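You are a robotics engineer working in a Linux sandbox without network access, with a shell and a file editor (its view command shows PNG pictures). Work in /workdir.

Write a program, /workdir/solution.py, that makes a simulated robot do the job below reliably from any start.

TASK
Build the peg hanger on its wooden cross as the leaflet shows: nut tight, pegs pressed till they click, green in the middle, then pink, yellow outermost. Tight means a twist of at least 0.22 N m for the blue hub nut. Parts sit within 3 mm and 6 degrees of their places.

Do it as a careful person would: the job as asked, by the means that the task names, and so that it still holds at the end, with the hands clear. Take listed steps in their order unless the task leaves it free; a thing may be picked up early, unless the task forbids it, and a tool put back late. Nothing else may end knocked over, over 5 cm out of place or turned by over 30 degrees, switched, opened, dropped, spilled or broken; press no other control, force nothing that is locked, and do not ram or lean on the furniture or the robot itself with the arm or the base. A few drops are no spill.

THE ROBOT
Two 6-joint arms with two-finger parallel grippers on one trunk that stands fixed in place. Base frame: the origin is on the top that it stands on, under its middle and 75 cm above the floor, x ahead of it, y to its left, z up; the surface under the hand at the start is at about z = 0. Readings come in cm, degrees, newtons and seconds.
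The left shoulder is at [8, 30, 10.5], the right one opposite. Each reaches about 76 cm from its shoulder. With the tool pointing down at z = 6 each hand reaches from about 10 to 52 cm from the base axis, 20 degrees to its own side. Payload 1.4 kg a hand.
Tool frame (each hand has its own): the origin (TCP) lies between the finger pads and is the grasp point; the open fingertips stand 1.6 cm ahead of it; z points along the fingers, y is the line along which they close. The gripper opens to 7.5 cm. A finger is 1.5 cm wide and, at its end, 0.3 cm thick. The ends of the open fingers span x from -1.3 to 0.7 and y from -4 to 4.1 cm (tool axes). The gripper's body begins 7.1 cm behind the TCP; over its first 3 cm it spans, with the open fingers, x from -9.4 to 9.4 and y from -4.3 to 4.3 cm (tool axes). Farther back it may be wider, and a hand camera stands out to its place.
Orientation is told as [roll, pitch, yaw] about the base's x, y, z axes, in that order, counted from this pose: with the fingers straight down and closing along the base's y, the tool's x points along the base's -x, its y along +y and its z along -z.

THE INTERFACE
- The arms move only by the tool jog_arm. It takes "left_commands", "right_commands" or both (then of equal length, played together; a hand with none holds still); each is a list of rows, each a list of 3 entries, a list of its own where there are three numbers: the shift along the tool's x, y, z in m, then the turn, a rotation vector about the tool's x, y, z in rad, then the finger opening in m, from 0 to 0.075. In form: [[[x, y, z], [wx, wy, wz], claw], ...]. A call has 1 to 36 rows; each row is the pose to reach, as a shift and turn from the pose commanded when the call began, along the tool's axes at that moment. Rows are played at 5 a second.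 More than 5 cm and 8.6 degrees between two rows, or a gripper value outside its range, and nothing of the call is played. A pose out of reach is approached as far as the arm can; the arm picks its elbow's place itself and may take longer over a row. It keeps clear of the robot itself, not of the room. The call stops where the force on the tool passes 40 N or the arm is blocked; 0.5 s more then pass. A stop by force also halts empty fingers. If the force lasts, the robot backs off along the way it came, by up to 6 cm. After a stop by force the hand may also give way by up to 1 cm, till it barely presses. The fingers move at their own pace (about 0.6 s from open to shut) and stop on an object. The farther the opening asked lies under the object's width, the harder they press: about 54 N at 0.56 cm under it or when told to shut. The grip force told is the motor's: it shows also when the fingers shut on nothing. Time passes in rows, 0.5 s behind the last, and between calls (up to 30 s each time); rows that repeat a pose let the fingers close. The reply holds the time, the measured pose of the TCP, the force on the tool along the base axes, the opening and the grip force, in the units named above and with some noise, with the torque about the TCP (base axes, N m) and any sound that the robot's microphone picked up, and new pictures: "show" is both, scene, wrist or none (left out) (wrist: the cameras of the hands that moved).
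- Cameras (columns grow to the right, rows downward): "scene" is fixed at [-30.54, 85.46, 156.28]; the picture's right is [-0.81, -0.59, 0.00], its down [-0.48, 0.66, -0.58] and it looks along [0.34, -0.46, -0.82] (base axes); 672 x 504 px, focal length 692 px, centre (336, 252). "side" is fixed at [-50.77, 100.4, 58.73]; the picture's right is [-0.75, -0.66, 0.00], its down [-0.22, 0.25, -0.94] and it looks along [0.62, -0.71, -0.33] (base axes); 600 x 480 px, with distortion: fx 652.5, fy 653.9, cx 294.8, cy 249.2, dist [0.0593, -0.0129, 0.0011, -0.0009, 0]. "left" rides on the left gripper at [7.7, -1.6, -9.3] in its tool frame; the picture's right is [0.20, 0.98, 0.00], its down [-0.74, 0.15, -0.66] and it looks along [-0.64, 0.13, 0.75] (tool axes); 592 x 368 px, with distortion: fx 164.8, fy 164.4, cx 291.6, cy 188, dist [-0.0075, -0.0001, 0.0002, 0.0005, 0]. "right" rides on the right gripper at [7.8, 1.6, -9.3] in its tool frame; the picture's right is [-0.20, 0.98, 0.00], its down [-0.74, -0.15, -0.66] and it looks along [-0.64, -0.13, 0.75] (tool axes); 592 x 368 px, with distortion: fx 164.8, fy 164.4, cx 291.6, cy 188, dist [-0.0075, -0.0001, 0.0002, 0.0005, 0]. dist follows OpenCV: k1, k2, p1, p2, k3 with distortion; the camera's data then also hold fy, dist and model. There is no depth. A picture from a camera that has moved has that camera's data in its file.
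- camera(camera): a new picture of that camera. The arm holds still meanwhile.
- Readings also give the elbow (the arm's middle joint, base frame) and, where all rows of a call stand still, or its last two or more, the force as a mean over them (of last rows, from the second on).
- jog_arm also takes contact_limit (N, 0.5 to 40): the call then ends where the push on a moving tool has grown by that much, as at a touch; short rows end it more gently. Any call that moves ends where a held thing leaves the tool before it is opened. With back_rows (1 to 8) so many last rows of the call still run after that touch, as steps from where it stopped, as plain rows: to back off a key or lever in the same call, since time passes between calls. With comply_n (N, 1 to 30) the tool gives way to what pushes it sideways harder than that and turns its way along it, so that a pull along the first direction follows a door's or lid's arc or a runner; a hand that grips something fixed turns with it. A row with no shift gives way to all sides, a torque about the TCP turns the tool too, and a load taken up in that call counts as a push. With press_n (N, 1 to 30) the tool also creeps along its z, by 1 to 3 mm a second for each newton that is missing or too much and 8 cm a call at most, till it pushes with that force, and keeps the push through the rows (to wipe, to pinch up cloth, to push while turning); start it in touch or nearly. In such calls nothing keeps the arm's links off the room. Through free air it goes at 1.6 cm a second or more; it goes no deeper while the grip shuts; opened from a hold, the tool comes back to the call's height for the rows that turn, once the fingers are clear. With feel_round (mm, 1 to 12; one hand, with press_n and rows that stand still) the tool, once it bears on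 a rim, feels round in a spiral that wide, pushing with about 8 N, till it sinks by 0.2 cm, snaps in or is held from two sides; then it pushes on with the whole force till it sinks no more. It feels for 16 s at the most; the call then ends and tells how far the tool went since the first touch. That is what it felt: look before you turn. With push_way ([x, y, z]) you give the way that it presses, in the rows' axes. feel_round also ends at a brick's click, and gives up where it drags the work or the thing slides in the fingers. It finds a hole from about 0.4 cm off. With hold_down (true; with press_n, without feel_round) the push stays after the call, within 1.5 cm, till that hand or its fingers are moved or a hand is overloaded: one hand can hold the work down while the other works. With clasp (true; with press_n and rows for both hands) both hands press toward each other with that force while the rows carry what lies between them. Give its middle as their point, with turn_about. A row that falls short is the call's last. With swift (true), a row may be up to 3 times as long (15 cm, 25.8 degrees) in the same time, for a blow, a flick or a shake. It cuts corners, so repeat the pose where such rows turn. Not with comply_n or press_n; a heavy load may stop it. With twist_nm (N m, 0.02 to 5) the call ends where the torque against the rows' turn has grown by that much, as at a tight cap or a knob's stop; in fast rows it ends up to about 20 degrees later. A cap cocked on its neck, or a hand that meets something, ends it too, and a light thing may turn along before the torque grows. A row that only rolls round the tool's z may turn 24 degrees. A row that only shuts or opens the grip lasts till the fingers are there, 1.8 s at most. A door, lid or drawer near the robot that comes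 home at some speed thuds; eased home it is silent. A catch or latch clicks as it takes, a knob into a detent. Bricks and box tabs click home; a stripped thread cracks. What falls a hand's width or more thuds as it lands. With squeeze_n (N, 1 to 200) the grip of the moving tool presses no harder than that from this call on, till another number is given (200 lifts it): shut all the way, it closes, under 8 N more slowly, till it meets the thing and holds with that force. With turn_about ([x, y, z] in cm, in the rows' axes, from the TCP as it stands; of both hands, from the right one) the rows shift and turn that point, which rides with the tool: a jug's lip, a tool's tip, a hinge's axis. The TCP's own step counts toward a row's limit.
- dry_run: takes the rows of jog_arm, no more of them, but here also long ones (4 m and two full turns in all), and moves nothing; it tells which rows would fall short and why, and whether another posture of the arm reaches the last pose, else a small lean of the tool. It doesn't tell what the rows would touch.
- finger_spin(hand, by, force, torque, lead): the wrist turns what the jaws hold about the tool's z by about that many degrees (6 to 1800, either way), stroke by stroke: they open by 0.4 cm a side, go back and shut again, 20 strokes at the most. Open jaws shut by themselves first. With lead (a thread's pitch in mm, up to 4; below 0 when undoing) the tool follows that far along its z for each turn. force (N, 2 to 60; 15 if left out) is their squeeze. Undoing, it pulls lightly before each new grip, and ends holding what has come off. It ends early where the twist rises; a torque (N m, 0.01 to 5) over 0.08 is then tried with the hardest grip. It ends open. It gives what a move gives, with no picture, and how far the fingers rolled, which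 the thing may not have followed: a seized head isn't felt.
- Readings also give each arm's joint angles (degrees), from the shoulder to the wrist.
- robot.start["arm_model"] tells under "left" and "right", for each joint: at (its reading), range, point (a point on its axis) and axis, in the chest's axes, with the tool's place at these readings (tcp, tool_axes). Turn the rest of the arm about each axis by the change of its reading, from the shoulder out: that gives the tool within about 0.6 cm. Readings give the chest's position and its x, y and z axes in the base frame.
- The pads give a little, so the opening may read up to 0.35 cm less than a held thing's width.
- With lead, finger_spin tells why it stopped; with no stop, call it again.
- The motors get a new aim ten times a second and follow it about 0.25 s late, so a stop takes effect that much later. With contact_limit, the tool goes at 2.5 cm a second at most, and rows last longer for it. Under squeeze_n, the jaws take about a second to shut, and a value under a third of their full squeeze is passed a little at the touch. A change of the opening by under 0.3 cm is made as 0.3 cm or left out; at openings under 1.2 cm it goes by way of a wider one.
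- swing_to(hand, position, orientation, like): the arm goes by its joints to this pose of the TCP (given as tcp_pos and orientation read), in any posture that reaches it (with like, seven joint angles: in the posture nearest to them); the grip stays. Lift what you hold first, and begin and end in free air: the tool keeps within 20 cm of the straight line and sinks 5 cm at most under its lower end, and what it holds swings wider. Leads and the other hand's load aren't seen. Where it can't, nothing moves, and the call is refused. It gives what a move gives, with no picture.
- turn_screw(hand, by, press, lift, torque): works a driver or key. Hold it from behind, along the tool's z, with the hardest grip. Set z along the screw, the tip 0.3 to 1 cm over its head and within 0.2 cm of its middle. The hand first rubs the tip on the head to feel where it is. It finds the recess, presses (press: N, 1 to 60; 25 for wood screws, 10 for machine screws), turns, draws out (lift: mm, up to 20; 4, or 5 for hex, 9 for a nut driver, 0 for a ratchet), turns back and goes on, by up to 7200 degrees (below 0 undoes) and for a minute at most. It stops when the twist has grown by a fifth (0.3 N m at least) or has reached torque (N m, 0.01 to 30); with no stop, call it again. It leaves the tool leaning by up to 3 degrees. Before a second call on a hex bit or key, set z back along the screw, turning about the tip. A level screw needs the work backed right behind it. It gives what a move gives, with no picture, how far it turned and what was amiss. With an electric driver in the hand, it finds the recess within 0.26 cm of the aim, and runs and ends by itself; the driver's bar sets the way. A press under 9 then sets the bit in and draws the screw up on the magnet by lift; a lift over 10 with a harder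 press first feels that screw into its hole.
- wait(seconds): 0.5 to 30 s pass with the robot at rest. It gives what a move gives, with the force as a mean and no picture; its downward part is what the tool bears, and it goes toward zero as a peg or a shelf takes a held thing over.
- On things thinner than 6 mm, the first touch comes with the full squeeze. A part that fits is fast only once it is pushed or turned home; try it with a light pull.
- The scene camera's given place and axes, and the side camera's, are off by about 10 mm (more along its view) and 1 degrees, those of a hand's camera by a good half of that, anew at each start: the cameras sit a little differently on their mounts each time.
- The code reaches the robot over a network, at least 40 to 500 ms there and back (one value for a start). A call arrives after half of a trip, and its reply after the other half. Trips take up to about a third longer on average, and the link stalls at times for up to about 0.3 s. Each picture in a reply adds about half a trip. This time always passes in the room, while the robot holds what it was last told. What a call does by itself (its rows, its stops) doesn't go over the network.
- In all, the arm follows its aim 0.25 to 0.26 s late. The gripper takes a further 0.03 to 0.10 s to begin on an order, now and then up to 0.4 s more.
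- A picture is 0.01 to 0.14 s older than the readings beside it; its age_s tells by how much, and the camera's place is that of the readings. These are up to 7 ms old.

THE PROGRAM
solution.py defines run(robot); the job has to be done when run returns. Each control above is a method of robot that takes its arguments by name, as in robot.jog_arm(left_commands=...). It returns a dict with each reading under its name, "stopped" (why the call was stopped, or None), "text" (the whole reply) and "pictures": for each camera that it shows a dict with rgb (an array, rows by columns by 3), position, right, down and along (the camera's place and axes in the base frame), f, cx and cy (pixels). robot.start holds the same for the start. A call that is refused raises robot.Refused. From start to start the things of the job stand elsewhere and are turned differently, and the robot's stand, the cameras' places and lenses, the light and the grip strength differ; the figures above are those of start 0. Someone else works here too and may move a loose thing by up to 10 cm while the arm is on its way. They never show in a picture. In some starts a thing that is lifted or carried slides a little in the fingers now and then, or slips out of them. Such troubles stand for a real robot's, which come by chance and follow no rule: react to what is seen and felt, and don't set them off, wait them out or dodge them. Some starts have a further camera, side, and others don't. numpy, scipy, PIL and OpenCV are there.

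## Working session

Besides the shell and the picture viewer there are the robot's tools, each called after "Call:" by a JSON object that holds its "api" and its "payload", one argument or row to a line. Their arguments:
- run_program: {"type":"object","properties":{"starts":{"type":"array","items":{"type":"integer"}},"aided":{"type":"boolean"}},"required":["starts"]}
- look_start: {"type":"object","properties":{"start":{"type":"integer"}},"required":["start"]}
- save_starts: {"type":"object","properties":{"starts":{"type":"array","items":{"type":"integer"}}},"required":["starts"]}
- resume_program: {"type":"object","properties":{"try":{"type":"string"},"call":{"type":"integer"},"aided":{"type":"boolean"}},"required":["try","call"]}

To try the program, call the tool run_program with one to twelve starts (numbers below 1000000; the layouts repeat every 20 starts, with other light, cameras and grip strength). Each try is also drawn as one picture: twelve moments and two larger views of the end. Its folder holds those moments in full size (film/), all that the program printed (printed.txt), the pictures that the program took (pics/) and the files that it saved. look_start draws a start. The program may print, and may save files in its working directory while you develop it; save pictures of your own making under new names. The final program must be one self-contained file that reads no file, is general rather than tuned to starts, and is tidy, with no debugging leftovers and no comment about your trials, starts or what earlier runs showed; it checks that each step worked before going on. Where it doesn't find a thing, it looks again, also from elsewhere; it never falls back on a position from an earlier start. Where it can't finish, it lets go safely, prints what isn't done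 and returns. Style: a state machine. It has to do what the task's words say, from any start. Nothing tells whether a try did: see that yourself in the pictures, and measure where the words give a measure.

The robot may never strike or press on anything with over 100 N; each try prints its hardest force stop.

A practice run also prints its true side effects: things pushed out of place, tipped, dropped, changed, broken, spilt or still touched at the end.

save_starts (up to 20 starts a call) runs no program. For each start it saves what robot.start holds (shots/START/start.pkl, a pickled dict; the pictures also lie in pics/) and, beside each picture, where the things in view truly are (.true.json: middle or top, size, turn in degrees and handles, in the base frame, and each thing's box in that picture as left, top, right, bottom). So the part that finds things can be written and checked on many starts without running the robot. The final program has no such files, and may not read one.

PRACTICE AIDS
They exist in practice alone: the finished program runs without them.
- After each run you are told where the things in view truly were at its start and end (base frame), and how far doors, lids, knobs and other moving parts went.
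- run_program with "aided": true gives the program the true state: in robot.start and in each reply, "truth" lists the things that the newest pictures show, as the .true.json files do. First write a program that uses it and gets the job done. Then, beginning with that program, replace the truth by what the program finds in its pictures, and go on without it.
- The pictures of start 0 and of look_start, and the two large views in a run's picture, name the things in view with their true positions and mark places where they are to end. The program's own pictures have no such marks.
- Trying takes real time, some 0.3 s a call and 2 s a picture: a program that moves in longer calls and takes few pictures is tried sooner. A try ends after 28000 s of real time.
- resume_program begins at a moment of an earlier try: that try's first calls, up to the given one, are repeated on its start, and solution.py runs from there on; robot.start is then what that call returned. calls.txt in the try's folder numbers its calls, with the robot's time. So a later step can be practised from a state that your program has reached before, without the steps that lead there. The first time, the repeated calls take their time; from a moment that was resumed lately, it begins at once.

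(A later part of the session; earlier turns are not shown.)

Call:
{"api": "run_program", "payload": {
  "starts": [64,75,66,79,74,60,61,65,67,72],
  "aided": true
}}

```text
start 64: the program ran to its end; ended at 610 s after 207 calls; force stops 0; side effects: none; picture: runs/014_start64/film.png
truly, at the start (base frame, cm): white hanger arm middle [33.2, 17.0, 2.7], turned 0.0 degrees; white hanger arm middle [14.5, 31.1, 0.7], turned 92.0 degrees; white hanger arm middle [33.2, 26.0, 2.7], turned 0.0 degrees; white hanger arm middle [33.0, 34.5, 1.8], turned 12.0 degrees; blue hub nut middle [20.1, 17.3, 2.3], turned 55.0 degrees; green hanger peg middle [36.5, -26.0, 4.5], turned -90.0 degrees; pink hanger peg middle [22.5, -20.0, 4.5], turned -90.0 degrees; pink hanger peg middle [22.5, -32.0, 4.5], turned -90.0 degrees; pink hanger peg middle [29.5, -26.0, 4.5], turned -90.0 degrees; pink hanger peg middle [36.5, -32.0, 4.5], turned -90.0 degrees; yellow hanger peg middle [22.5, -26.0, 4.5], turned -90.0 degrees; yellow hanger peg middle [29.5, -20.0, 4.5], turned -90.0 degrees; yellow hanger peg middle [29.5, -32.0, 4.5], turned -90.0 degrees; yellow hanger peg middle [36.5, -20.0, 4.5], turned -90.0 degrees; pale blue wash basin middle [53.0, -53.7, 5.0], turned -90.0 degrees; small orange t-shirt middle [52.9, -54.6, 3.6], its own corners (two of the hem, then the upper outer ends) [[61.5, -53.2, 0.6], [53.7, -55.0, 0.5], [48.1, -44.7, 0.5], [58.6, -62.0, 0.5]], the middle of its top edge [43.9, -51.8, 0.6], 21% lying open
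truly, at the end (base frame, cm): white hanger arm middle [37.2, -1.1, 9.3], turned -2.0 degrees; white hanger arm middle [14.5, 31.1, 0.7], turned 92.0 degrees; white hanger arm middle [29.9, -8.1, 9.3], turned -92.0 degrees; white hanger arm middle [30.1, 6.2, 9.3], turned 89.0 degrees; blue hub nut middle [20.1, 17.3, 2.3], turned 55.0 degrees; green hanger peg middle [36.5, -26.0, 4.5], turned -90.0 degrees; pink hanger peg middle [22.5, -20.0, 4.5], turned -90.0 degrees; pink hanger peg middle [22.5, -32.0, 4.5], turned -90.0 degrees; pink hanger peg middle [29.5, -26.0, 4.5], turned -90.0 degrees; pink hanger peg middle [36.5, -32.0, 4.5], turned -90.0 degrees; yellow hanger peg middle [22.5, -26.0, 4.5], turned -90.0 degrees; yellow hanger peg middle [29.5, -20.0, 4.5], turned -90.0 degrees; yellow hanger peg middle [29.5, -32.0, 4.5], turned -90.0 degrees; yellow hanger peg middle [36.5, -20.0, 4.5], turned -90.0 degrees; small orange t-shirt middle [52.9, -54.6, 3.6], its own corners (two of the hem, then the upper outer ends) [[61.5, -53.2, 0.6], [53.7, -55.0, 0.5], [48.1, -44.7, 0.5], [58.6, -62.0, 0.5]], the middle of its top edge [43.9, -51.8, 0.6], 21% lying open; clothes peg jaw middle [27.1, -77.8, 11.0], turned to -0.0 degrees (shut 0.0, open 18.0)
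truly, parts that move: clothes peg jaw turns from 0 (shut) to 18 (open) degrees: -0 at the start, -0 to -0 on the way, -0 at the end
Not done: a white arm is not on; a blue nut is not on; a green peg is not on; a pink peg is not on; a pink peg is not on; a pink peg is not on; a pink
END t=610 calls=207 cpu=172 rss=282 setbacks=8.3 {'FETCH: the fingers do not get down to the white arm': 7, 'FETCH: the fingers do not get over the white arm': 1}

start 75: the program ran to its end; ended at 1233 s after 473 calls; force stops 0; side effects: none; picture: runs/014_start75/film.png
truly, at the start (base frame, cm): white hanger arm middle [33.2, 12.0, 2.7], turned 0.0 degrees; white hanger arm middle [35.4, 27.6, 1.4], turned -88.0 degrees; white hanger arm middle [20.0, 28.5, 1.8], turned 112.0 degrees; white hanger arm middle [15.4, 14.2, 1.6], turned -122.0 degrees; blue hub nut middle [28.8, 32.1, 1.9], turned 165.0 degrees; green hanger peg middle [36.5, -31.0, 4.5], turned -90.0 degrees; pink hanger peg middle [22.5, -25.0, 4.5], turned -90.0 degrees; pink hanger peg middle [22.5, -37.0, 4.5], turned -90.0 degrees; pink hanger peg middle [29.5, -31.0, 4.5], turned -90.0 degrees; pink hanger peg middle [36.5, -37.0, 4.5], turned -90.0 degrees; yellow hanger peg middle [22.5, -31.0, 4.5], turned -90.0 degrees; yellow hanger peg middle [29.5, -25.0, 4.5], turned -90.0 degrees; yellow hanger peg middle [29.5, -37.0, 4.5], turned -90.0 degrees; yellow hanger peg middle [36.5, -25.0, 4.5], turned -90.0 degrees; blue hanger hub middle [30.0, -6.0, 5.9], turned -90.0 degrees; peg hanger leaflet middle [56.5, -9.5, 13.3], turned -91.0 degrees
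truly, at the end (base frame, cm): white hanger arm middle [37.1, -6.2, 9.3], turned 0.0 degrees; white hanger arm middle [22.8, -5.8, 9.3], turned -180.0 degrees; white hanger arm middle [30.2, 1.2, 9.3], turned 89.0 degrees; white hanger arm middle [29.8, -13.1, 9.3], turned -90.0 degrees; blue hub nut middle [30.0, -6.0, 10.8], turned 59.0 degrees; green hanger peg middle [30.0, -6.0, 14.6], turned 90.0 degrees; pink hanger peg middle [23.2, -5.8, 12.5], turned 180.0 degrees; pink hanger peg middle [36.7, -6.2, 12.5], turned 0.0 degrees; pink hanger peg middle [29.8, -12.7, 12.5], turned 90.0 degrees; pink hanger peg middle [30.2, 0.8, 12.5], turned 90.0 degrees; yellow hanger peg middle [18.2, -5.8, 12.5], turned 1.0 degrees; yellow hanger peg middle [30.2, 5.8, 12.5], turned -90.0 degrees; yellow hanger peg middle [41.7, -6.2, 12.5], turned -1.0 degrees; yellow hanger peg middle [29.7, -17.7, 12.5], turned 90.0 degrees; small orange t-shirt middle [52.9, -59.6, 3.6], its own corners (two of the hem, then the upper outer ends) [[61.5, -58.2, 0.6], [53.7, -60.0, 0.5], [48.1, -49.7, 0.5], [58.6, -67.0, 0.5]], the middle of its top edge [43.9, -56.8, 0.6], 21% lying open; pale blue wash basin middle [53.0, -58.7, 5.0], turned -90.0 degrees
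The hanger is built.
END t=1233 calls=473 cpu=218 rss=280 setbacks=1.3 {'FETCH: the fingers did not shut squarely on the white arm': 1}

start 66: the program ran to its end; ended at 1067 s after 442 calls; force stops 0; side effects: none; picture: runs/014_start66/film.png
truly, at the start (base frame, cm): white hanger arm middle [33.2, 12.0, 2.7], turned 0.0 degrees; white hanger arm middle [33.2, 16.5, 2.7], turned 0.0 degrees; white hanger arm middle [24.7, 15.6, 1.8], turned -85.0 degrees; white hanger arm middle [32.2, 23.9, 2.3], turned -62.0 degrees; blue hub nut middle [17.9, 19.5, 2.3], turned 111.0 degrees; green hanger peg middle [36.5, -31.0, 4.5], turned -90.0 degrees; pink hanger peg middle [22.5, -25.0, 4.5], turned -90.0 degrees; pink hanger peg middle [22.5, -37.0, 4.5], turned -90.0 degrees; pink hanger peg middle [29.5, -31.0, 4.5], turned -90.0 degrees; pink hanger peg middle [36.5, -37.0, 4.5], turned -90.0 degrees; yellow hanger peg middle [22.5, -31.0, 4.5], turned -90.0 degrees; yellow hanger peg middle [29.5, -25.0, 4.5], turned -90.0 degrees; yellow hanger peg middle [29.5, -37.0, 4.5], turned -90.0 degrees; yellow hanger peg middle [36.5, -25.0, 4.5], turned -90.0 degrees; blue hanger hub middle [30.0, -6.0, 5.9], turned -90.0 degrees; peg hanger board middle [30.0, -6.0, 4.1], turned -90.0 degrees
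truly, at the end (base frame, cm): white hanger arm middle [30.1, 1.0, 9.3], turned 91.0 degrees; white hanger arm middle [29.8, -13.3, 9.3], turned -90.0 degrees; white hanger arm middle [22.8, -6.0, 9.3], turned -179.0 degrees; white hanger arm middle [37.1, -6.3, 9.3], turned 0.0 degrees; blue hub nut middle [30.0, -6.1, 10.8], turned -59.0 degrees; green hanger peg middle [30.0, -6.1, 14.6], turned 91.0 degrees; pink hanger peg middle [23.2, -6.0, 12.5], turned -178.0 degrees; pink hanger peg middle [29.8, -12.9, 12.5], turned 91.0 degrees; pink hanger peg middle [36.8, -6.2, 12.5], turned 1.0 degrees; pink hanger peg middle [30.1, 0.7, 12.5], turned 91.0 degrees; yellow hanger peg middle [18.2, -6.1, 12.5], turned 2.0 degrees; yellow hanger peg middle [29.9, -17.9, 12.5], turned -89.0 degrees; yellow hanger peg middle [41.8, -6.2, 12.5], turned 1.0 degrees; yellow hanger peg middle [30.1, 5.7, 12.5], turned -90.0 degrees; small orange t-shirt middle [52.9, -59.6, 3.6], its own corners (two of the hem, then the upper outer ends) [[61.5, -58.2, 0.6], [53.7, -60.0, 0.5], [48.1, -49.7, 0.5], [58.6, -67.0, 0.5]], the middle of its top edge [43.9, -56.8, 0.6], 21% lying open; pale blue wash basin middle [53.0, -58.7, 5.0], turned -90.0 degrees
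The hanger is built.
END t=1066 calls=442 cpu=205 rss=280 setbacks=0.0 {}

start 79: the program ran to its end; ended at 998 s after 460 calls; force stops 0; side effects: none; picture: runs/014_start79/film.png
truly, at the start (base frame, cm): white hanger arm middle [48.0, 33.2, 1.8], turned 79.0 degrees; white hanger arm middle [37.0, 26.5, 2.2], turned 75.0 degrees; white hanger arm middle [27.3, 22.7, 1.8], turned 122.0 degrees; white hanger arm middle [36.4, 41.6, 1.5], turned 149.0 degrees; blue hub nut middle [20.7, 33.9, 2.1], turned -118.0 degrees; green hanger peg middle [41.5, -21.0, 4.5], turned -90.0 degrees; pink hanger peg middle [27.5, -15.0, 4.5], turned -90.0 degrees; pink hanger peg middle [27.5, -27.0, 4.5], turned -90.0 degrees; pink hanger peg middle [34.5, -21.0, 4.5], turned -90.0 degrees; pink hanger peg middle [41.5, -27.0, 4.5], turned -90.0 degrees; yellow hanger peg middle [27.5, -21.0, 4.5], turned -90.0 degrees; yellow hanger peg middle [34.5, -15.0, 4.5], turned -90.0 degrees; yellow hanger peg middle [34.5, -27.0, 4.5], turned -90.0 degrees; yellow hanger peg middle [41.5, -15.0, 4.5], turned -90.0 degrees; blue hanger hub middle [35.0, 4.0, 5.9], turned -90.0 degrees; pale blue wash basin middle [58.0, -48.7, 5.0], turned -90.0 degrees
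truly, at the end (base frame, cm): white hanger arm middle [42.2, 3.9, 9.3], turned 0.0 degrees; white hanger arm middle [34.9, -3.1, 9.3], turned -90.0 degrees; white hanger arm middle [27.9, 4.1, 9.3], turned -179.0 degrees; white hanger arm middle [35.2, 11.2, 9.3], turned 90.0 degrees; blue hub nut middle [35.0, 4.1, 10.8], turned -18.0 degrees; green hanger peg middle [35.0, 4.0, 14.6], turned -89.0 degrees; pink hanger peg middle [41.8, 3.9, 12.5], turned -1.0 degrees; pink hanger peg middle [28.2, 4.1, 12.5], turned -178.0 degrees; pink hanger peg middle [35.2, 10.8, 12.5], turned -89.0 degrees; pink hanger peg middle [34.9, -2.7, 12.5], turned 90.0 degrees; yellow hanger peg middle [35.2, 15.8, 12.5], turned -90.0 degrees; yellow hanger peg middle [34.9, -7.7, 12.5], turned -89.0 degrees; yellow hanger peg middle [23.2, 4.1, 12.5], turned 1.0 degrees; yellow hanger peg middle [46.8, 3.8, 12.5], turned 180.0 degrees; clothes peg jaw middle [23.8, -72.9, 11.0], turned to -0.0 degrees (shut 0.0, open 18.0); clothes peg middle [24.9, -72.9, 11.0], turned -92.0 degrees
truly, parts that move: tumble dryer water tank slides from 0 (shut) to 200 (open) mm: 0 at the start, 0 to 0 on the way, 0 at the end; clothes peg jaw turns from 0 (shut) to 18 (open) degrees: -0 at the start, -0 to -0 on the way, -0 at the end
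The hanger is built.
END t=998 calls=460 cpu=202 rss=284 setbacks=1.0 {}

start 74: the program ran to its end; ended at 1060 s after 458 calls; force stops 0; side effects: none; picture: runs/014_start74/film.png
truly, at the start (base frame, cm): white hanger arm middle [26.4, 22.4, 2.3], turned -170.0 degrees; white hanger arm middle [26.0, 41.7, 1.0], turned 3.0 degrees; white hanger arm middle [38.6, 24.6, 2.4], turned -66.0 degrees; white hanger arm middle [40.0, 42.1, 1.5], turned -39.0 degrees; blue hub nut middle [18.8, 33.2, 2.3], turned 61.0 degrees; green hanger peg middle [36.5, -21.0, 4.5], turned -90.0 degrees; pink hanger peg middle [22.5, -15.0, 4.5], turned -90.0 degrees; pink hanger peg middle [22.5, -27.0, 4.5], turned -90.0 degrees; pink hanger peg middle [29.5, -21.0, 4.5], turned -90.0 degrees; pink hanger peg middle [36.5, -27.0, 4.5], turned -90.0 degrees; yellow hanger peg middle [22.5, -21.0, 4.5], turned -90.0 degrees; yellow hanger peg middle [29.5, -15.0, 4.5], turned -90.0 degrees; yellow hanger peg middle [29.5, -27.0, 4.5], turned -90.0 degrees; yellow hanger peg middle [36.5, -15.0, 4.5], turned -90.0 degrees; pale blue wash basin middle [53.0, -48.7, 5.0], turned -90.0 degrees; small orange t-shirt middle [52.9, -49.6, 3.6], its own corners (two of the hem, then the upper outer ends) [[61.5, -48.2, 0.6], [53.7, -50.0, 0.5], [48.1, -39.7, 0.5], [58.6, -57.0, 0.5]], the middle of its top edge [43.9, -46.8, 0.6], 21% lying open
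truly, at the end (base frame, cm): white hanger arm middle [30.1, 11.2, 9.3], turned 91.0 degrees; white hanger arm middle [22.9, 4.2, 9.3], turned -180.0 degrees; white hanger arm middle [29.9, -3.1, 9.3], turned -90.0 degrees; white hanger arm middle [37.2, 3.9, 9.3], turned 0.0 degrees; blue hub nut middle [30.0, 4.1, 10.9], turned 37.0 degrees; green hanger peg middle [30.0, 4.1, 14.6], turned -90.0 degrees; pink hanger peg middle [36.8, 3.9, 12.5], turned -1.0 degrees; pink hanger peg middle [23.2, 4.2, 12.5], turned -179.0 degrees; pink hanger peg middle [30.1, 10.8, 12.5], turned -88.0 degrees; pink hanger peg middle [29.9, -2.7, 12.5], turned -89.0 degrees; yellow hanger peg middle [41.8, 4.0, 12.5], turned 0.0 degrees; yellow hanger peg middle [29.9, -7.7, 12.5], turned -89.0 degrees; yellow hanger peg middle [18.2, 4.2, 12.5], turned -180.0 degrees; yellow hanger peg middle [30.1, 15.8, 12.5], turned -90.0 degrees; clothes peg jaw middle [27.1, -72.8, 11.0], turned to -0.0 degrees (shut 0.0, open 18.0); clothes peg middle [24.3, -72.9, 11.0], turned -91.0 degrees
truly, parts that move: clothes peg jaw turns from 0 (shut) to 18 (open) degrees: -0 at the start, -0 to -0 on the way, -0 at the end
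The hanger is built.
END t=1060 calls=458 cpu=213 rss=284 setbacks=1.0 {'CARRY: stopped in row 23 (left hand): the held thing left the tool; the commanded pose is now the measured one': 1}

start 60: the program ran to its end; ended at 1135 s after 463 calls; force stops 0; side effects: none; picture: runs/014_start60/film.png
truly, at the start (base frame, cm): white hanger arm middle [23.5, 37.0, 1.8], turned 17.0 degrees; white hanger arm middle [44.4, 22.4, 2.4], turned 170.0 degrees; white hanger arm middle [38.2, 31.0, 2.7], turned 0.0 degrees; white hanger arm middle [28.2, 24.8, 1.8], turned 97.0 degrees; blue hub nut middle [39.2, 45.8, 1.5], turned -36.0 degrees; green hanger peg middle [41.5, -21.0, 4.5], turned -90.0 degrees; pink hanger peg middle [27.5, -15.0, 4.5], turned -90.0 degrees; pink hanger peg middle [27.5, -27.0, 4.5], turned -90.0 degrees; pink hanger peg middle [34.5, -21.0, 4.5], turned -90.0 degrees; pink hanger peg middle [41.5, -27.0, 4.5], turned -90.0 degrees; yellow hanger peg middle [27.5, -21.0, 4.5], turned -90.0 degrees; yellow hanger peg middle [34.5, -15.0, 4.5], turned -90.0 degrees; yellow hanger peg middle [34.5, -27.0, 4.5], turned -90.0 degrees; yellow hanger peg middle [41.5, -15.0, 4.5], turned -90.0 degrees; blue hanger hub middle [35.0, 4.0, 5.9], turned -90.0 degrees; pale blue wash basin middle [58.0, -48.7, 5.0], turned -90.0 degrees
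truly, at the end (base frame, cm): white hanger arm middle [35.1, 11.2, 9.3], turned 91.0 degrees; white hanger arm middle [27.8, 4.2, 9.3], turned -179.0 degrees; white hanger arm middle [42.1, 4.0, 9.3], turned 1.0 degrees; white hanger arm middle [34.8, -3.1, 9.3], turned -90.0 degrees; blue hub nut middle [35.0, 4.1, 10.8], turned -14.0 degrees; green hanger peg middle [35.0, 4.1, 14.6], turned -90.0 degrees; pink hanger peg middle [41.8, 4.0, 12.5], turned 0.0 degrees; pink hanger peg middle [28.2, 4.2, 12.5], turned -179.0 degrees; pink hanger peg middle [35.1, 10.9, 12.5], turned -89.0 degrees; pink hanger peg middle [34.8, -2.7, 12.5], turned 91.0 degrees; yellow hanger peg middle [35.0, 15.9, 12.5], turned -90.0 degrees; yellow hanger peg middle [46.8, 4.0, 12.5], turned -179.0 degrees; yellow hanger peg middle [34.8, -7.7, 12.5], turned 90.0 degrees; yellow hanger peg middle [23.2, 4.1, 12.5], turned -179.0 degrees; clothes peg middle [24.9, -72.9, 11.0], turned -92.0 degrees; clothes peg jaw middle [23.8, -72.9, 11.0], turned to -0.0 degrees (shut 0.0, open 18.0)
truly, parts that move: clothes peg jaw turns from 0 (shut) to 18 (open) degrees: -0 at the start, -0 to -0 on the way, -0 at the end
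The hanger is built.
END t=1135 calls=463 cpu=191 rss=279 setbacks=0.0 {}

start 61: the program ran to its end; ended at 1127 s after 441 calls; force stops 0; side effects: none; picture: runs/014_start61/film.png
truly, at the start (base frame, cm): white hanger arm middle [33.2, 27.0, 2.7], turned 0.0 degrees; white hanger arm middle [40.2, 36.1, 2.2], turned 145.0 degrees; white hanger arm middle [37.6, 44.7, 1.8], turned 6.0 degrees; white hanger arm middle [22.1, 46.1, 1.6], turned 143.0 degrees; blue hub nut middle [18.7, 27.1, 2.3], turned -59.0 degrees; green hanger peg middle [36.5, -16.0, 4.5], turned -90.0 degrees; pink hanger peg middle [22.5, -10.0, 4.5], turned -90.0 degrees; pink hanger peg middle [22.5, -22.0, 4.5], turned -90.0 degrees; pink hanger peg middle [29.5, -16.0, 4.5], turned -90.0 degrees; pink hanger peg middle [36.5, -22.0, 4.5], turned -90.0 degrees; yellow hanger peg middle [22.5, -16.0, 4.5], turned -90.0 degrees; yellow hanger peg middle [29.5, -10.0, 4.5], turned -90.0 degrees; yellow hanger peg middle [29.5, -22.0, 4.5], turned -90.0 degrees; yellow hanger peg middle [36.5, -10.0, 4.5], turned -90.0 degrees; pale blue wash basin middle [53.0, -43.7, 5.0], turned -90.0 degrees; small orange t-shirt middle [52.9, -44.6, 3.6], its own corners (two of the hem, then the upper outer ends) [[61.5, -43.2, 0.6], [53.7, -45.0, 0.5], [48.1, -34.7, 0.5], [58.6, -52.0, 0.5]], the middle of its top edge [43.9, -41.8, 0.6], 21% lying open
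truly, at the end (base frame, cm): white hanger arm middle [37.1, 9.0, 9.3], turned 1.0 degrees; white hanger arm middle [22.9, 9.2, 9.3], turned -180.0 degrees; white hanger arm middle [29.8, 2.0, 9.3], turned -90.0 degrees; white hanger arm middle [30.2, 16.3, 9.3], turned 90.0 degrees; blue hub nut middle [30.0, 9.1, 10.9], turned 67.0 degrees; green hanger peg middle [30.0, 9.1, 14.6], turned -89.0 degrees; pink hanger peg middle [36.8, 9.0, 12.5], turned 1.0 degrees; pink hanger peg middle [23.2, 9.2, 12.5], turned 1.0 degrees; pink hanger peg middle [30.2, 15.9, 12.5], turned -91.0 degrees; pink hanger peg middle [29.8, 2.3, 12.5], turned -90.0 degrees; yellow hanger peg middle [41.8, 9.1, 12.5], turned 0.0 degrees; yellow hanger peg middle [29.4, -10.0, 4.5], turned -84.0 degrees; yellow hanger peg middle [29.5, -22.0, 4.5], turned -90.0 degrees; yellow hanger peg middle [30.2, 20.9, 12.5], turned -91.0 degrees; clothes peg jaw middle [27.1, -67.8, 11.0], turned to -0.0 degrees (shut 0.0, open 18.0); clothes peg middle [28.2, -67.8, 11.0], turned -89.0 degrees
truly, parts that move: clothes peg jaw turns from 0 (shut) to 18 (open) degrees: -0 at the start, -0 to -0 on the way, -0 at the end
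Not done: a yellow peg is not on; a yellow peg is not on
END t=1127 calls=441 cpu=314 rss=280 setbacks=9.0 {'FETCH: the blue nut is no longer where it was': 1, 'CARRY: the left hand finds no clear way': 4, 'SET_DOWN: the left hand finds no clear way': 4, 'FINISH: the left hand finds no clear way': 7}

start 65: the program ran to its end; ended at 1151 s after 484 calls; force stops 0; side effects: none; picture: runs/014_start65/film.png
truly, at the start (base frame, cm): white hanger arm middle [38.2, 27.0, 2.7], turned 0.0 degrees; white hanger arm middle [31.0, 32.0, 2.3], turned -11.0 degrees; white hanger arm middle [38.2, 36.0, 2.7], turned 0.0 degrees; white hanger arm middle [47.5, 40.8, 1.9], turned -170.0 degrees; blue hub nut middle [26.4, 39.2, 2.3], turned -141.0 degrees; green hanger peg middle [41.5, -16.0, 4.5], turned -90.0 degrees; pink hanger peg middle [27.5, -10.0, 4.5], turned -90.0 degrees; pink hanger peg middle [27.5, -22.0, 4.5], turned -90.0 degrees; pink hanger peg middle [34.5, -16.0, 4.5], turned -90.0 degrees; pink hanger peg middle [41.5, -22.0, 4.5], turned -90.0 degrees; yellow hanger peg middle [27.5, -16.0, 4.5], turned -90.0 degrees; yellow hanger peg middle [34.5, -10.0, 4.5], turned -90.0 degrees; yellow hanger peg middle [34.5, -22.0, 4.5], turned -90.0 degrees; yellow hanger peg middle [41.5, -10.0, 4.5], turned -90.0 degrees; blue hanger hub middle [35.0, 9.0, 5.9], turned -90.0 degrees; peg hanger board middle [35.0, 9.0, 4.1], turned -90.0 degrees
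truly, at the end (base frame, cm): white hanger arm middle [34.8, 1.9, 9.3], turned -90.0 degrees; white hanger arm middle [35.2, 16.2, 9.3], turned 90.0 degrees; white hanger arm middle [42.2, 8.9, 9.3], turned 0.0 degrees; white hanger arm middle [27.9, 9.3, 9.3], turned 180.0 degrees; blue hub nut middle [35.0, 9.1, 10.8], turned -40.0 degrees; green hanger peg middle [35.0, 9.1, 14.6], turned -90.0 degrees; pink hanger peg middle [41.8, 8.9, 12.5], turned 0.0 degrees; pink hanger peg middle [35.2, 15.9, 12.5], turned -90.0 degrees; pink hanger peg middle [34.8, 2.3, 12.5], turned -89.0 degrees; pink hanger peg middle [28.2, 9.3, 12.5], turned 0.0 degrees; yellow hanger peg middle [46.8, 8.9, 12.5], turned 0.0 degrees; yellow hanger peg middle [34.8, -2.7, 12.5], turned -89.0 degrees; yellow hanger peg middle [23.2, 9.3, 12.5], turned -180.0 degrees; yellow hanger peg middle [35.2, 20.9, 12.5], turned -90.0 degrees; clothes peg middle [24.9, -67.9, 11.0], turned -92.0 degrees; clothes peg jaw middle [23.8, -67.9, 11.0], turned to -0.0 degrees (shut 0.0, open 18.0)
truly, parts that move: clothes peg jaw turns from 0 (shut) to 18 (open) degrees: -0 at the start, -0 to -0 on the way, -0 at the end
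The hanger is built.
END t=1150 calls=484 cpu=203 rss=284 setbacks=2.3 {'PRESS: the white arm is not seen in the fingers': 2}

start 67: the program ran to its end; ended at 1109 s after 454 calls; force stops 0; side effects: none; picture: runs/014_start67/film.png
truly, at the start (base frame, cm): white hanger arm middle [25.0, 32.4, 1.8], turned -82.0 degrees; white hanger arm middle [39.3, 40.4, 1.0], turned 3.0 degrees; white hanger arm middle [35.2, 36.2, 1.0], turned 0.0 degrees; white hanger arm middle [34.4, 25.9, 2.6], turned -139.0 degrees; blue hub nut middle [20.8, 19.6, 2.1], turned -157.0 degrees; green hanger peg middle [41.5, -26.0, 4.5], turned -90.0 degrees; pink hanger peg middle [27.5, -20.0, 4.5], turned -90.0 degrees; pink hanger peg middle [27.5, -32.0, 4.5], turned -90.0 degrees; pink hanger peg middle [34.5, -26.0, 4.5], turned -90.0 degrees; pink hanger peg middle [41.5, -32.0, 4.5], turned -90.0 degrees; yellow hanger peg middle [27.5, -26.0, 4.5], turned -90.0 degrees; yellow hanger peg middle [34.5, -20.0, 4.5], turned -90.0 degrees; yellow hanger peg middle [34.5, -32.0, 4.5], turned -90.0 degrees; yellow hanger peg middle [41.5, -20.0, 4.5], turned -90.0 degrees; blue hanger hub middle [35.0, -1.0, 5.9], turned -90.0 degrees; peg hanger board middle [35.0, -1.0, 4.1], turned -90.0 degrees
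truly, at the end (base frame, cm): white hanger arm middle [35.1, 6.1, 9.3], turned 90.0 degrees; white hanger arm middle [42.1, -1.2, 9.3], turned 0.0 degrees; white hanger arm middle [27.8, -1.0, 9.3], turned -180.0 degrees; white hanger arm middle [34.9, -8.2, 9.3], turned -89.0 degrees; blue hub nut middle [35.0, -1.1, 10.8], turned 145.0 degrees; green hanger peg middle [35.0, -1.1, 14.6], turned -89.0 degrees; pink hanger peg middle [41.8, -1.2, 12.5], turned -179.0 degrees; pink hanger peg middle [28.2, -1.0, 12.5], turned -179.0 degrees; pink hanger peg middle [35.1, 5.7, 12.5], turned -90.0 degrees; pink hanger peg middle [34.9, -7.9, 12.5], turned 91.0 degrees; yellow hanger peg middle [35.1, 10.7, 12.5], turned -90.0 degrees; yellow hanger peg middle [34.9, -12.9, 12.5], turned -89.0 degrees; yellow hanger peg middle [23.2, -1.0, 12.5], turned 0.0 degrees; yellow hanger peg middle [46.8, -1.2, 12.5], turned 180.0 degrees; clothes peg middle [24.9, -77.9, 11.0], turned -92.0 degrees; clothes peg middle [21.1, -77.9, 11.0], turned -89.0 degrees
truly, parts that move: clothes peg jaw turns from 0 (shut) to 18 (open) degrees: -0 at the start, -0 to -0 on the way, -0 at the end
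The hanger is built.
END t=1109 calls=454 cpu=198 rss=281 setbacks=0.0 {}

start 72: the program ran to its end; ended at 1093 s after 437 calls; force stops 0; side effects: none; picture: runs/014_start72/film.png
truly, at the start (base frame, cm): white hanger arm middle [38.2, 32.0, 2.7], turned 0.0 degrees; white hanger arm middle [38.2, 36.5, 2.7], turned 0.0 degrees; white hanger arm middle [31.6, 53.0, 1.0], turned 153.0 degrees; white hanger arm middle [43.2, 49.0, 1.8], turned -49.0 degrees; blue hub nut middle [26.3, 38.5, 2.3], turned -90.0 degrees; green hanger peg middle [41.5, -11.0, 4.5], turned -90.0 degrees; pink hanger peg middle [27.5, -5.0, 4.5], turned -90.0 degrees; pink hanger peg middle [27.5, -17.0, 4.5], turned -90.0 degrees; pink hanger peg middle [34.5, -11.0, 4.5], turned -90.0 degrees; pink hanger peg middle [41.5, -17.0, 4.5], turned -90.0 degrees; yellow hanger peg middle [27.5, -11.0, 4.5], turned -90.0 degrees; yellow hanger peg middle [34.5, -5.0, 4.5], turned -90.0 degrees; yellow hanger peg middle [34.5, -17.0, 4.5], turned -90.0 degrees; yellow hanger peg middle [41.5, -5.0, 4.5], turned -90.0 degrees; blue hanger hub middle [35.0, 14.0, 5.9], turned -90.0 degrees; peg hanger board middle [35.0, 14.0, 4.1], turned -90.0 degrees
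truly, at the end (base frame, cm): white hanger arm middle [42.2, 13.8, 9.3], turned 1.0 degrees; white hanger arm middle [35.0, 6.7, 9.3], turned -89.0 degrees; white hanger arm middle [35.1, 21.0, 9.3], turned 91.0 degrees; white hanger arm middle [27.9, 14.0, 9.3], turned -180.0 degrees; blue hub nut middle [35.0, 13.9, 10.8], turned 26.0 degrees; green hanger peg middle [35.0, 13.9, 14.6], turned -89.0 degrees; pink hanger peg middle [41.8, 13.8, 12.5], turned 0.0 degrees; pink hanger peg middle [35.1, 20.7, 12.5], turned -90.0 degrees; pink hanger peg middle [28.3, 14.0, 12.5], turned -1.0 degrees; pink hanger peg middle [35.0, 7.1, 12.5], turned -88.0 degrees; yellow hanger peg middle [46.8, 13.8, 12.5], turned -1.0 degrees; yellow hanger peg middle [35.1, 2.1, 12.5], turned -88.0 degrees; yellow hanger peg middle [23.3, 14.0, 12.5], turned -179.0 degrees; yellow hanger peg middle [35.1, 25.7, 12.5], turned -90.0 degrees; clothes peg jaw middle [23.8, -62.9, 11.0], turned to -0.0 degrees (shut 0.0, open 18.0); clothes peg middle [24.9, -62.9, 11.0], turned -92.0 degrees
truly, parts that move: clothes peg jaw turns from 0 (shut) to 18 (open) degrees: -0 at the start, -0 to -0 on the way, -0 at the end
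The hanger is built.
END t=1093 calls=437 cpu=199 rss=278 setbacks=0.0 {}
```

```bash
cd /workdir; python dev/q.py 14 64 61 75 74 65 | cut -c1-260; grep -h leaflet runs/014_*/trace.txt
```

```text
== 64
 SURV
n=11 l white  c1.4 lean 12/12: C 0.08 0.06 0.13 P.. 0.06
n=32 l white D c3.9 lean 4/4: SET_
n=46 r white  c5.4 lean 44/44: C 0.04 0.03 P.. 0.04
n=68 l white  c1.5 lean 16/16: OOR C 0.19 0.02 0.03 P.. 0.03
n=90 l white D c19.2 lean 15/56: OOR OOR OOR OOR OOR OOR OOR OOR
  !! FETCH: the fingers do not get down to the white arm SURV
n=105 l white D c20.3 lean 9/54: OOR OOR OOR OOR OOR OOR OOR OOR
  !! FETCH: the fingers do not get down to the white arm SURV
n=121 l white D c23.1 lean 15/56: OOR OOR OOR OOR OOR OOR OOR OOR OOR
  !! FETCH: the fingers do not get down to the white arm SURV
n=136 l white D c23.6 lean 9/54: OOR OOR OOR OOR OOR OOR OOR OOR
  !! FETCH: the fingers do not get down to the white arm SURV
n=152 l white D c25.9 lean 15/56: OOR OOR OOR OOR OOR
  !! FETCH: the fingers do not get over the white arm SURV
n=163 l white D c26.1 lean 5/54: OOR OOR OOR OOR OOR OOR OOR OOR
  !! FETCH: the fingers do not get down to the white arm SURV
n=179 l white D c28.8 lean 5/54: OOR OOR OOR OOR OOR OOR OOR OOR
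  !! FETCH: the fingers do not get down to the white arm SURV
n=195 l white D c29.2 lean 15/56: OOR OOR OOR OOR OOR OOR OOR OOR OOR
  !! FETCH: the fingers do not get down to the white arm
  !! Not done: a white arm is not on; a blue nut is not on; a green peg is not on; a pink peg is not on; a pink peg is not on; a pink p
  !! END t=610 calls=207 cpu=172 rss=282 setbacks=8.3 {'FETCH: the fingers do not get down to the white arm': 7, 'FETCH: the fingers do
== 61
 SURV
n=11 l white  c0.6 lean 1/0: C g 0.04 0.04 0.05 P.. 0.08
n=32 l white  c0.8 lean 9/0: C 0.06 g 0.04 0.08 0.08 0.06 P.. 0.02
n=55 l white  c1.3 lean 1/0: C 0.09 0.02 0.09 0.04 P.. 0.03
n=77 l white  c0.8 lean 5/4: C 0.02 0.03 P.. 0.03 SURV
n=102 l blue  c0.8 lean 0/0:
  !! FETCH: the blue nut is no longer where it was SURV
n=111 r blue  c1.9 lean 24/24: C 0.12 0.03 0.06 0.06 0.03 P.. 0.07 tq TIGH SURV
n=222 r green  c2.3 lean 28/28: C 0.04 0.04 P.. 0.09 snap..
n=246 l pink  c1.2 lean 8/8: C 0.04 0.09 0.03 P.. 0.08 snap..
n=272 l pink  c2.4 lean 20/20: C 0.02 0.04 P.. 0.07 snap..
n=296 r pink  c1.4 lean 12/12: C 0.03 0.09 P.. 0.06 snap..
n=321 r pink  c1.8 lean 12/12: C 0.11 0.04 P.. 0.02 snap..
n=343 l yellow  c1.8 lean 16/16: C 0.09 0.05 P.. 0.10. snap..
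n=368 l yellow  c2.1 lean 24/24: C 0.07 0.06 P.. 0.09 snap..
n=391 r yellow  c1.2 lean 9/8: C OOR
  !! CARRY: the left hand finds no clear way C
  !! CARRY: the left hand finds no clear way SET_
  !! SET_DOWN: the left hand finds no clear way SET_
  !! SET_DOWN: the left hand finds no clear way SET_
  !! SET_DOWN: the left hand finds no clear way SET_
  !! SET_DOWN: the left hand finds no clear way SURV
n=419 r yellow  c4.3 lean 36/36: C
  !! CARRY: the left hand finds no clear way C
  !! CARRY: the left hand finds no clear way SET_
  !! FINISH: the left hand finds no clear way SET_
  !! FINISH: the left hand finds no clear way SET_
  !! FINISH: the left hand finds no clear way SET_
  !! FINISH: the left hand finds no clear way
  !! FINISH: the left hand finds no clear way
  !! FINISH: the left hand finds no clear way
  !! FINISH: the left hand finds no clear way
  !! Not done: a yellow peg is not on; a yellow peg is not on
  !! END t=1127 calls=441 cpu=314 rss=280 setbacks=9.0 {'FETCH: the blue nut is no longer where it was': 1, 'CARRY: the left hand finds
== 75
 SURV
n=11 l white  c2.1 lean 24/24: C 0.11 0.07 0.04 0.14 0.10 P.. 0.11
n=35 l white  c1.2 lean 0/0: C 0.05 0.06 P.. 0.03
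n=54 r white  c1.5 lean 16/8: C 0.06 0.04 0.03 0.01 P.. 0.03
n=79 l white D c11.9 lean 4/60:
  !! FETCH: the fingers did not shut squarely on the white arm SURV
n=93 l white D c12.9 lean 0/54: SET_ SURV
n=114 l white  c1.9 lean 8/8: C 0.05 0.08 P.. 0.04 SURV
n=143 l blue  c1.2 lean 3/12: C 0.05 0.06 P.. 0.05 tq TIGH SURV
n=258 r green  c1.8 lean 16/16: C 0.06 0.10 P.. 0.09. snap..
n=281 r pink  c1.6 lean 12/12: C 0.08 0.04 0.05 0.08 0.10 P.. 0.00. snap..
n=308 r pink  c1.7 lean 16/16: C 0.09 0.06 P.. 0.02 snap..
n=330 r pink  c1.2 lean 4/4: C 0.09 0.01 0.04 P.. 0.05. snap..
n=354 r pink  c1.2 lean 4/4: C 0.07 0.06 P.. 0.01 snap..
n=378 r yellow  c2.2 lean 16/16: C 0.06 0.08 P.. 0.06. snap..
n=400 r yellow  c2.3 lean 16/16: C 0.07 0.06 P.. 0.07. snap..
n=423 r yellow  c1.2 lean 4/4: C 0.09 0.03 P.. 0.06 snap..
n=444 r yellow  c1.2 lean 0/0: C 0.04 0.01 P.. 0.06 snap.. SURV
  !! END t=1233 calls=473 cpu=218 rss=280 setbacks=1.3 {'FETCH: the fingers did not shut squarely on the white arm': 1}
== 74
 SURV
n=11 l white  c1.0 lean 9/4: C g 0.06 0.05 0.09 P.. 0.07
n=33 l white  c0.7 lean 6/0: C g 0.00 g 0.06 0.01 0.02 P.. 0.04
n=55 l white  c1.3 lean 13/8: C 0.03 0.10 P.. 0.06
n=75 l white  c2.5 lean 4/4: C 0.11 0.06 P.. 0.05 SURV
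n=102 l blue  c0.9 lean 1/0: C <110 thud stopped in row 23 (left hand): the held thing left the tool; the commanded pose is now the meas>
  !! CARRY: stopped in row 23 (left hand): the held thing left the tool; the commanded pose is now the measured one SURV
n=118 l blue  c0.9 lean 2/12: C 0.09 0.03 P.. 0.03 tq TIGH SURV
n=234 r green  c2.2 lean 24/24: C 0.02 0.01 P.. 0.09 snap..
n=257 l pink  c1.7 lean 16/16: C 0.01 0.04 P.. 0.02. snap..
n=281 r pink  c2.5 lean 31/32: C 0.04 0.04 P.. 0.09. snap..
n=307 r pink  c1.7 lean 12/12: C 0.08 0.02 P.. 0.08. snap..
n=329 r pink  c1.8 lean 12/12: C OOR 0.04 0.03 P.. 0.04 snap..
n=355 l yellow  c3.3 lean 24/24: C 0.08 0.08 0.07 0.09 0.03 P.. 0.02 snap..
n=382 l yellow  c2.8 lean 30/32: C 0.03 0.10 P.. 0.07 snap..
n=404 r yellow  c1.6 lean 13/12: C 0.04 0.07 P.. 0.04. snap..
n=426 r yellow  c1.9 lean 12/12: C OOR OOR 0.05 0.06 P.. 0.06 snap.. SURV
  !! END t=1060 calls=458 cpu=213 rss=284 setbacks=1.0 {'CARRY: stopped in row 23 (left hand): the held thing left the tool; the comman
== 65
 SURV
n=11 l white  c1.0 lean 8/8: C 0.13 0.04 P.. GAUGE
  !! PRESS: the white arm is not seen in the fingers C 0.09 0.14 0.07 P.. GAUGE
  !! PRESS: the white arm is not seen in the fingers SET_
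n=47 l white  c3.1 lean 12/12: C 0.13 0.01 P.. 0.02
n=70 l white  c1.3 lean 3/8: C 0.03(z+0.2) 0.04 0.07 0.06 0.04 P.. 0.06
n=93 l white  c1.1 lean 4/4: C g 0.07 g 0.02 0.09 0.06 P.. 0.08
n=115 l white  c1.6 lean 4/12: C 0.04 0.02 P.. 0.01 SURV
n=142 l blue  c0.9 lean 0/0: C 0.07 0.01 0.08 P.. 0.09 tq TIGH SURV
n=265 r green  c2.8 lean 37/36: C 0.05 0.08 0.05 0.08 P snap..
n=287 l pink  c1.7 lean 15/16: C 0.07 0.05 P.. 0.08. snap..
n=311 l pink  c2.9 lean 36/36: C 0.08 0.04 0.02 P.. 0.06 snap..
n=336 r pink  c1.8 lean 20/20: C 0.08 0.08 P.. 0.01. snap..
n=359 r pink  c1.9 lean 16/16: C 0.12 0.04 P.. 0.03. snap..
n=383 l yellow  c2.6 lean 23/24: C 0.09 0.04 P.. 0.04. snap..
n=406 l yellow  c3.2 lean 27/28: C 0.07 0.09 P.. 0.06. snap..
n=432 r yellow  c1.4 lean 12/12: C 0.04 0.08 P.. 0.00. snap..
n=454 r yellow  c1.7 lean 11/12: C 0.06 0.04 P.. 0.04 snap.. SURV
  !! END t=1150 calls=484 cpu=203 rss=284 setbacks=2.3 {'PRESS: the white arm is not seen in the fingers': 2}
    leaflet True [17.21 -2.07  0.51] [-0.  -1.5 -1.9]
    leaflet True [16.75 -0.02  0.45] [ 0.  -2.3 -1.2]
    leaflet True [17.26 -4.09  0.39] [ 0.  -1.1  2.4]
    leaflet True [17.11  1.82  0.52] [ 0.1 -1.8  1.8]
    leaflet False [15.  -2.7  0. ] [0. 0. 0.]
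    leaflet False [15.  -2.7  0. ] [0. 0. 0.]
    leaflet False [15.  -2.7  0. ] [0. 0. 0.]
    leaflet False [15.  -2.7  0. ] [0. 0. 0.]
    leaflet True [18.52 -4.26  0.39] [ 0.1 -0.8 -0.1]
    leaflet True [16.4  -3.98  0.59] [ 0.1 -1.3  2.7]
    leaflet True [18.41 -7.54  0.53] [ 0.  -1.  -1.1]
    leaflet True [16.92 -3.47  0.49] [ 0.  -1.3 -0.4]
    leaflet False [15.  -2.7  0. ] [0. 0. 0.]
    leaflet True [ 17.81 -12.52   0.41] [ 0.1 -1.2  1.8]
```

```bash
cd /workdir; cat dev/t16.py | head -30; sed -n '/^FETCH n=90/,/^SURVEY/p' runs/014_start64/trace.txt | cut -c1-250; python dev/t16.py 14 64 90 101 | cut -c1-420
```

```text
"""t16.py TRY START LO HI: calls with joints"""
exec(open('/workdir/dev/dv.py').read())
t,k,lo,hi=map(int,sys.argv[1:5]); n=-1
for name,kw,r in lg.stream(rundir(t,k)):
    if r is None: continue
    n+=1
    if n==0: sh={s:pose(r['chest position'],np.array(r['chest axes']).T)@pose((*r['arm_model'][s]['point'][0][:2],0)) for s in('left','right')}
    if lo<=n<=hi:
        print(n,{a:len(b) if 'commands' in a else b for a,b in kw.items()},r['time'])
        for s in('left','right'):
            if s+'_commands' in kw and np.abs(np.array([x[0]+x[1] for x in kw[s+'_commands']])).max()>0: print('    ',s,r[s+'_tcp_pos'],r[s+'_joint angles'],joints_for(inverse(sh[s])@tool_read(r,s)).round(1),'F',r[s+'_contact_force'],r[s+'_width'])
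        for l in r['text'].split('\n'):
            if 'reach' in l or 'stopp' in l or 'heard' in l: print('     ',l[:420])
    if n>hi: break
FETCH n=90 t=245 cpu=93 left white arm cost 19.2 DETOUR grasp [ 2.13 -1.12  0.55] lean 15/56 open 2.3 end [ 7.17 20.22  2.13]
    measure 91 blue nut sup 1.00/14 [-9.9  18.25  2.32] y-82.8 t0.5 | off [ 0.   -0.05  0.02] y55.0 t0
    ! 92 None None OUT OF REACH
    ! 93 None None OUT OF REACH
    ! 94 None None OUT OF REACH
    ! 95 None None OUT OF REACH
    ! 96 None None OUT OF REACH
    ! 97 None None OUT OF REACH
    ! 98 None None OUT OF REACH
    ! 99 None None OUT OF REACH
FETCH: the fingers do not get down to the white arm
RECOVER n=99 t=266 cpu=94 
SURVEY n=100 t=268 cpu=94 
90 {'show': 'wrist', 'left_commands': 3, 'right_commands': 3} 244.8
     left [29.65, -6.28, 13.9] [56.7, 31.4, 0.0, 60.5, 72.6, 81.5, -32.1] [-56.7  31.5  60.4  72.7  -8.6  32.1] F [-0.8, 0.3, 0.1] 2.18
91 {'show': 'wrist', 'left_commands': 13} 256.1
     left [14.88, 28.45, 10.19] [43.4, -24.6, 0.0, 133.3, 84.7, 97.1, -42.2] [-43.4 -24.5 133.2  84.7   7.   42.2] F [-0.2, -1.2, 0.3] 2.18
92 {'show': 'none', 'left_commands': 6} 258.5
     left [14.78, 28.72, 7.39] [43.9, -24.7, 0.0, 139.8, 77.9, 97.9, -41.4] [-43.9 -24.6 139.8  77.9   7.9  41.4] F [1.3, 0.9, 1.1] 2.18
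      left hand out of reach, approached as far as the arm can: row 4 (row 4: the arm would meet the robot's body; short by 1.1 cm and 1.0 degrees)
93 {'show': 'none', 'left_commands': 3} 259.4
     left [14.77, 28.72, 7.28] [44.1, -24.6, 0.0, 140.1, 77.6, 97.9, -41.3] [-44.  -24.5 140.   77.6   7.9  41.3] F [0.9, 0.2, 0.4] 2.18
      left hand out of reach, approached as far as the arm can: row 1 (row 1: the arm would meet the robot's body; short by 1.0 cm and 1.0 degrees)
94 {'show': 'none', 'left_commands': 3} 260.4
     left [14.77, 28.72, 7.28] [44.1, -24.6, 0.0, 140.1, 77.6, 97.9, -41.3] [-44.  -24.5 140.   77.6   7.9  41.3] F [0.7, -0.2, 0.5] 2.18
      left hand out of reach, approached as far as the arm can: row 1 (row 1: the arm would meet the robot's body; short by 1.1 cm and 1.0 degrees)
95 {'show': 'none', 'left_commands': 3} 261.3
     left [14.76, 28.72, 7.28] [44.1, -24.6, 0.0, 140.1, 77.6, 97.9, -41.3] [-44.  -24.5 140.   77.6   7.9  41.3] F [0.4, 0.6, -0.4] 2.18
      left hand out of reach, approached as far as the arm can: row 1 (row 1: the arm would meet the robot's body; short by 1.1 cm and 1.0 degrees)
96 {'show': 'wrist', 'left_commands': 11} 262.3
     left [14.76, 28.73, 7.28] [44.1, -24.6, 0.0, 140.1, 77.6, 97.9, -41.3] [-44.  -24.5 140.   77.6   7.9  41.3] F [0.2, 0.2, -0.6] 2.18
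      left hand out of reach, approached as far as the arm can: row 1 (row 1: the arm would meet the robot's body; short by 0.5 cm and 0.0 degrees)
97 {'show': 'none', 'left_commands': 4} 263.6
     left [14.76, 28.73, 7.28] [44.1, -24.6, 0.0, 140.1, 77.6, 97.9, -41.3] [-44.  -24.5 140.   77.6   7.9  41.3] F [0.0, 0.2, 0.4] 2.18
      left hand out of reach, approached as far as the arm can: row 1 (row 1: the arm would meet the robot's body; short by 1.4 cm and 0.0 degrees)
98 {'show': 'none', 'left_commands': 4} 264.5
     left [14.76, 28.73, 7.28] [44.1, -24.6, 0.0, 140.1, 77.6, 97.9, -41.3] [-44.  -24.5 140.   77.6   7.9  41.3] F [-0.3, -0.4, 1.6] 2.18
      left hand out of reach, approached as far as the arm can: row 1 (row 1: the arm would meet the robot's body; short by 1.3 cm and 0.0 degrees)
99 {'show': 'none', 'left_commands': 4} 265.5
     left [14.76, 28.73, 7.28] [44.1, -24.6, 0.0, 140.1, 77.6, 97.9, -41.3] [-44.  -24.6 140.   77.6   7.9  41.4] F [0.5, 1.3, 1.2] 2.18
      left hand out of reach, approached as far as the arm can: row 1 (row 1: the arm would meet the robot's body; short by 1.4 cm and 0.0 degrees)
100 {'show': 'none', 'left_commands': 6} 267.5
     left [14.58, 28.8, 11.01] [50.4, -31.8, 0.0, 134.5, 85.5, 101.9, -34.1] [-50.3 -31.7 134.4  85.5  11.9  34.1] F [1.7, 0.2, 0.6] 2.18
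101 {'show': 'wrist', 'right_commands': 14} 271.1
     right [31.83, -7.91, 20.06] [35.0, -7.4, 0.0, 99.4, 53.1, 86.5, 30.7] [35.  -7.4 99.4 53.1  3.5 30.7] F [0.8, 0.9, 0.8] 7.49
```

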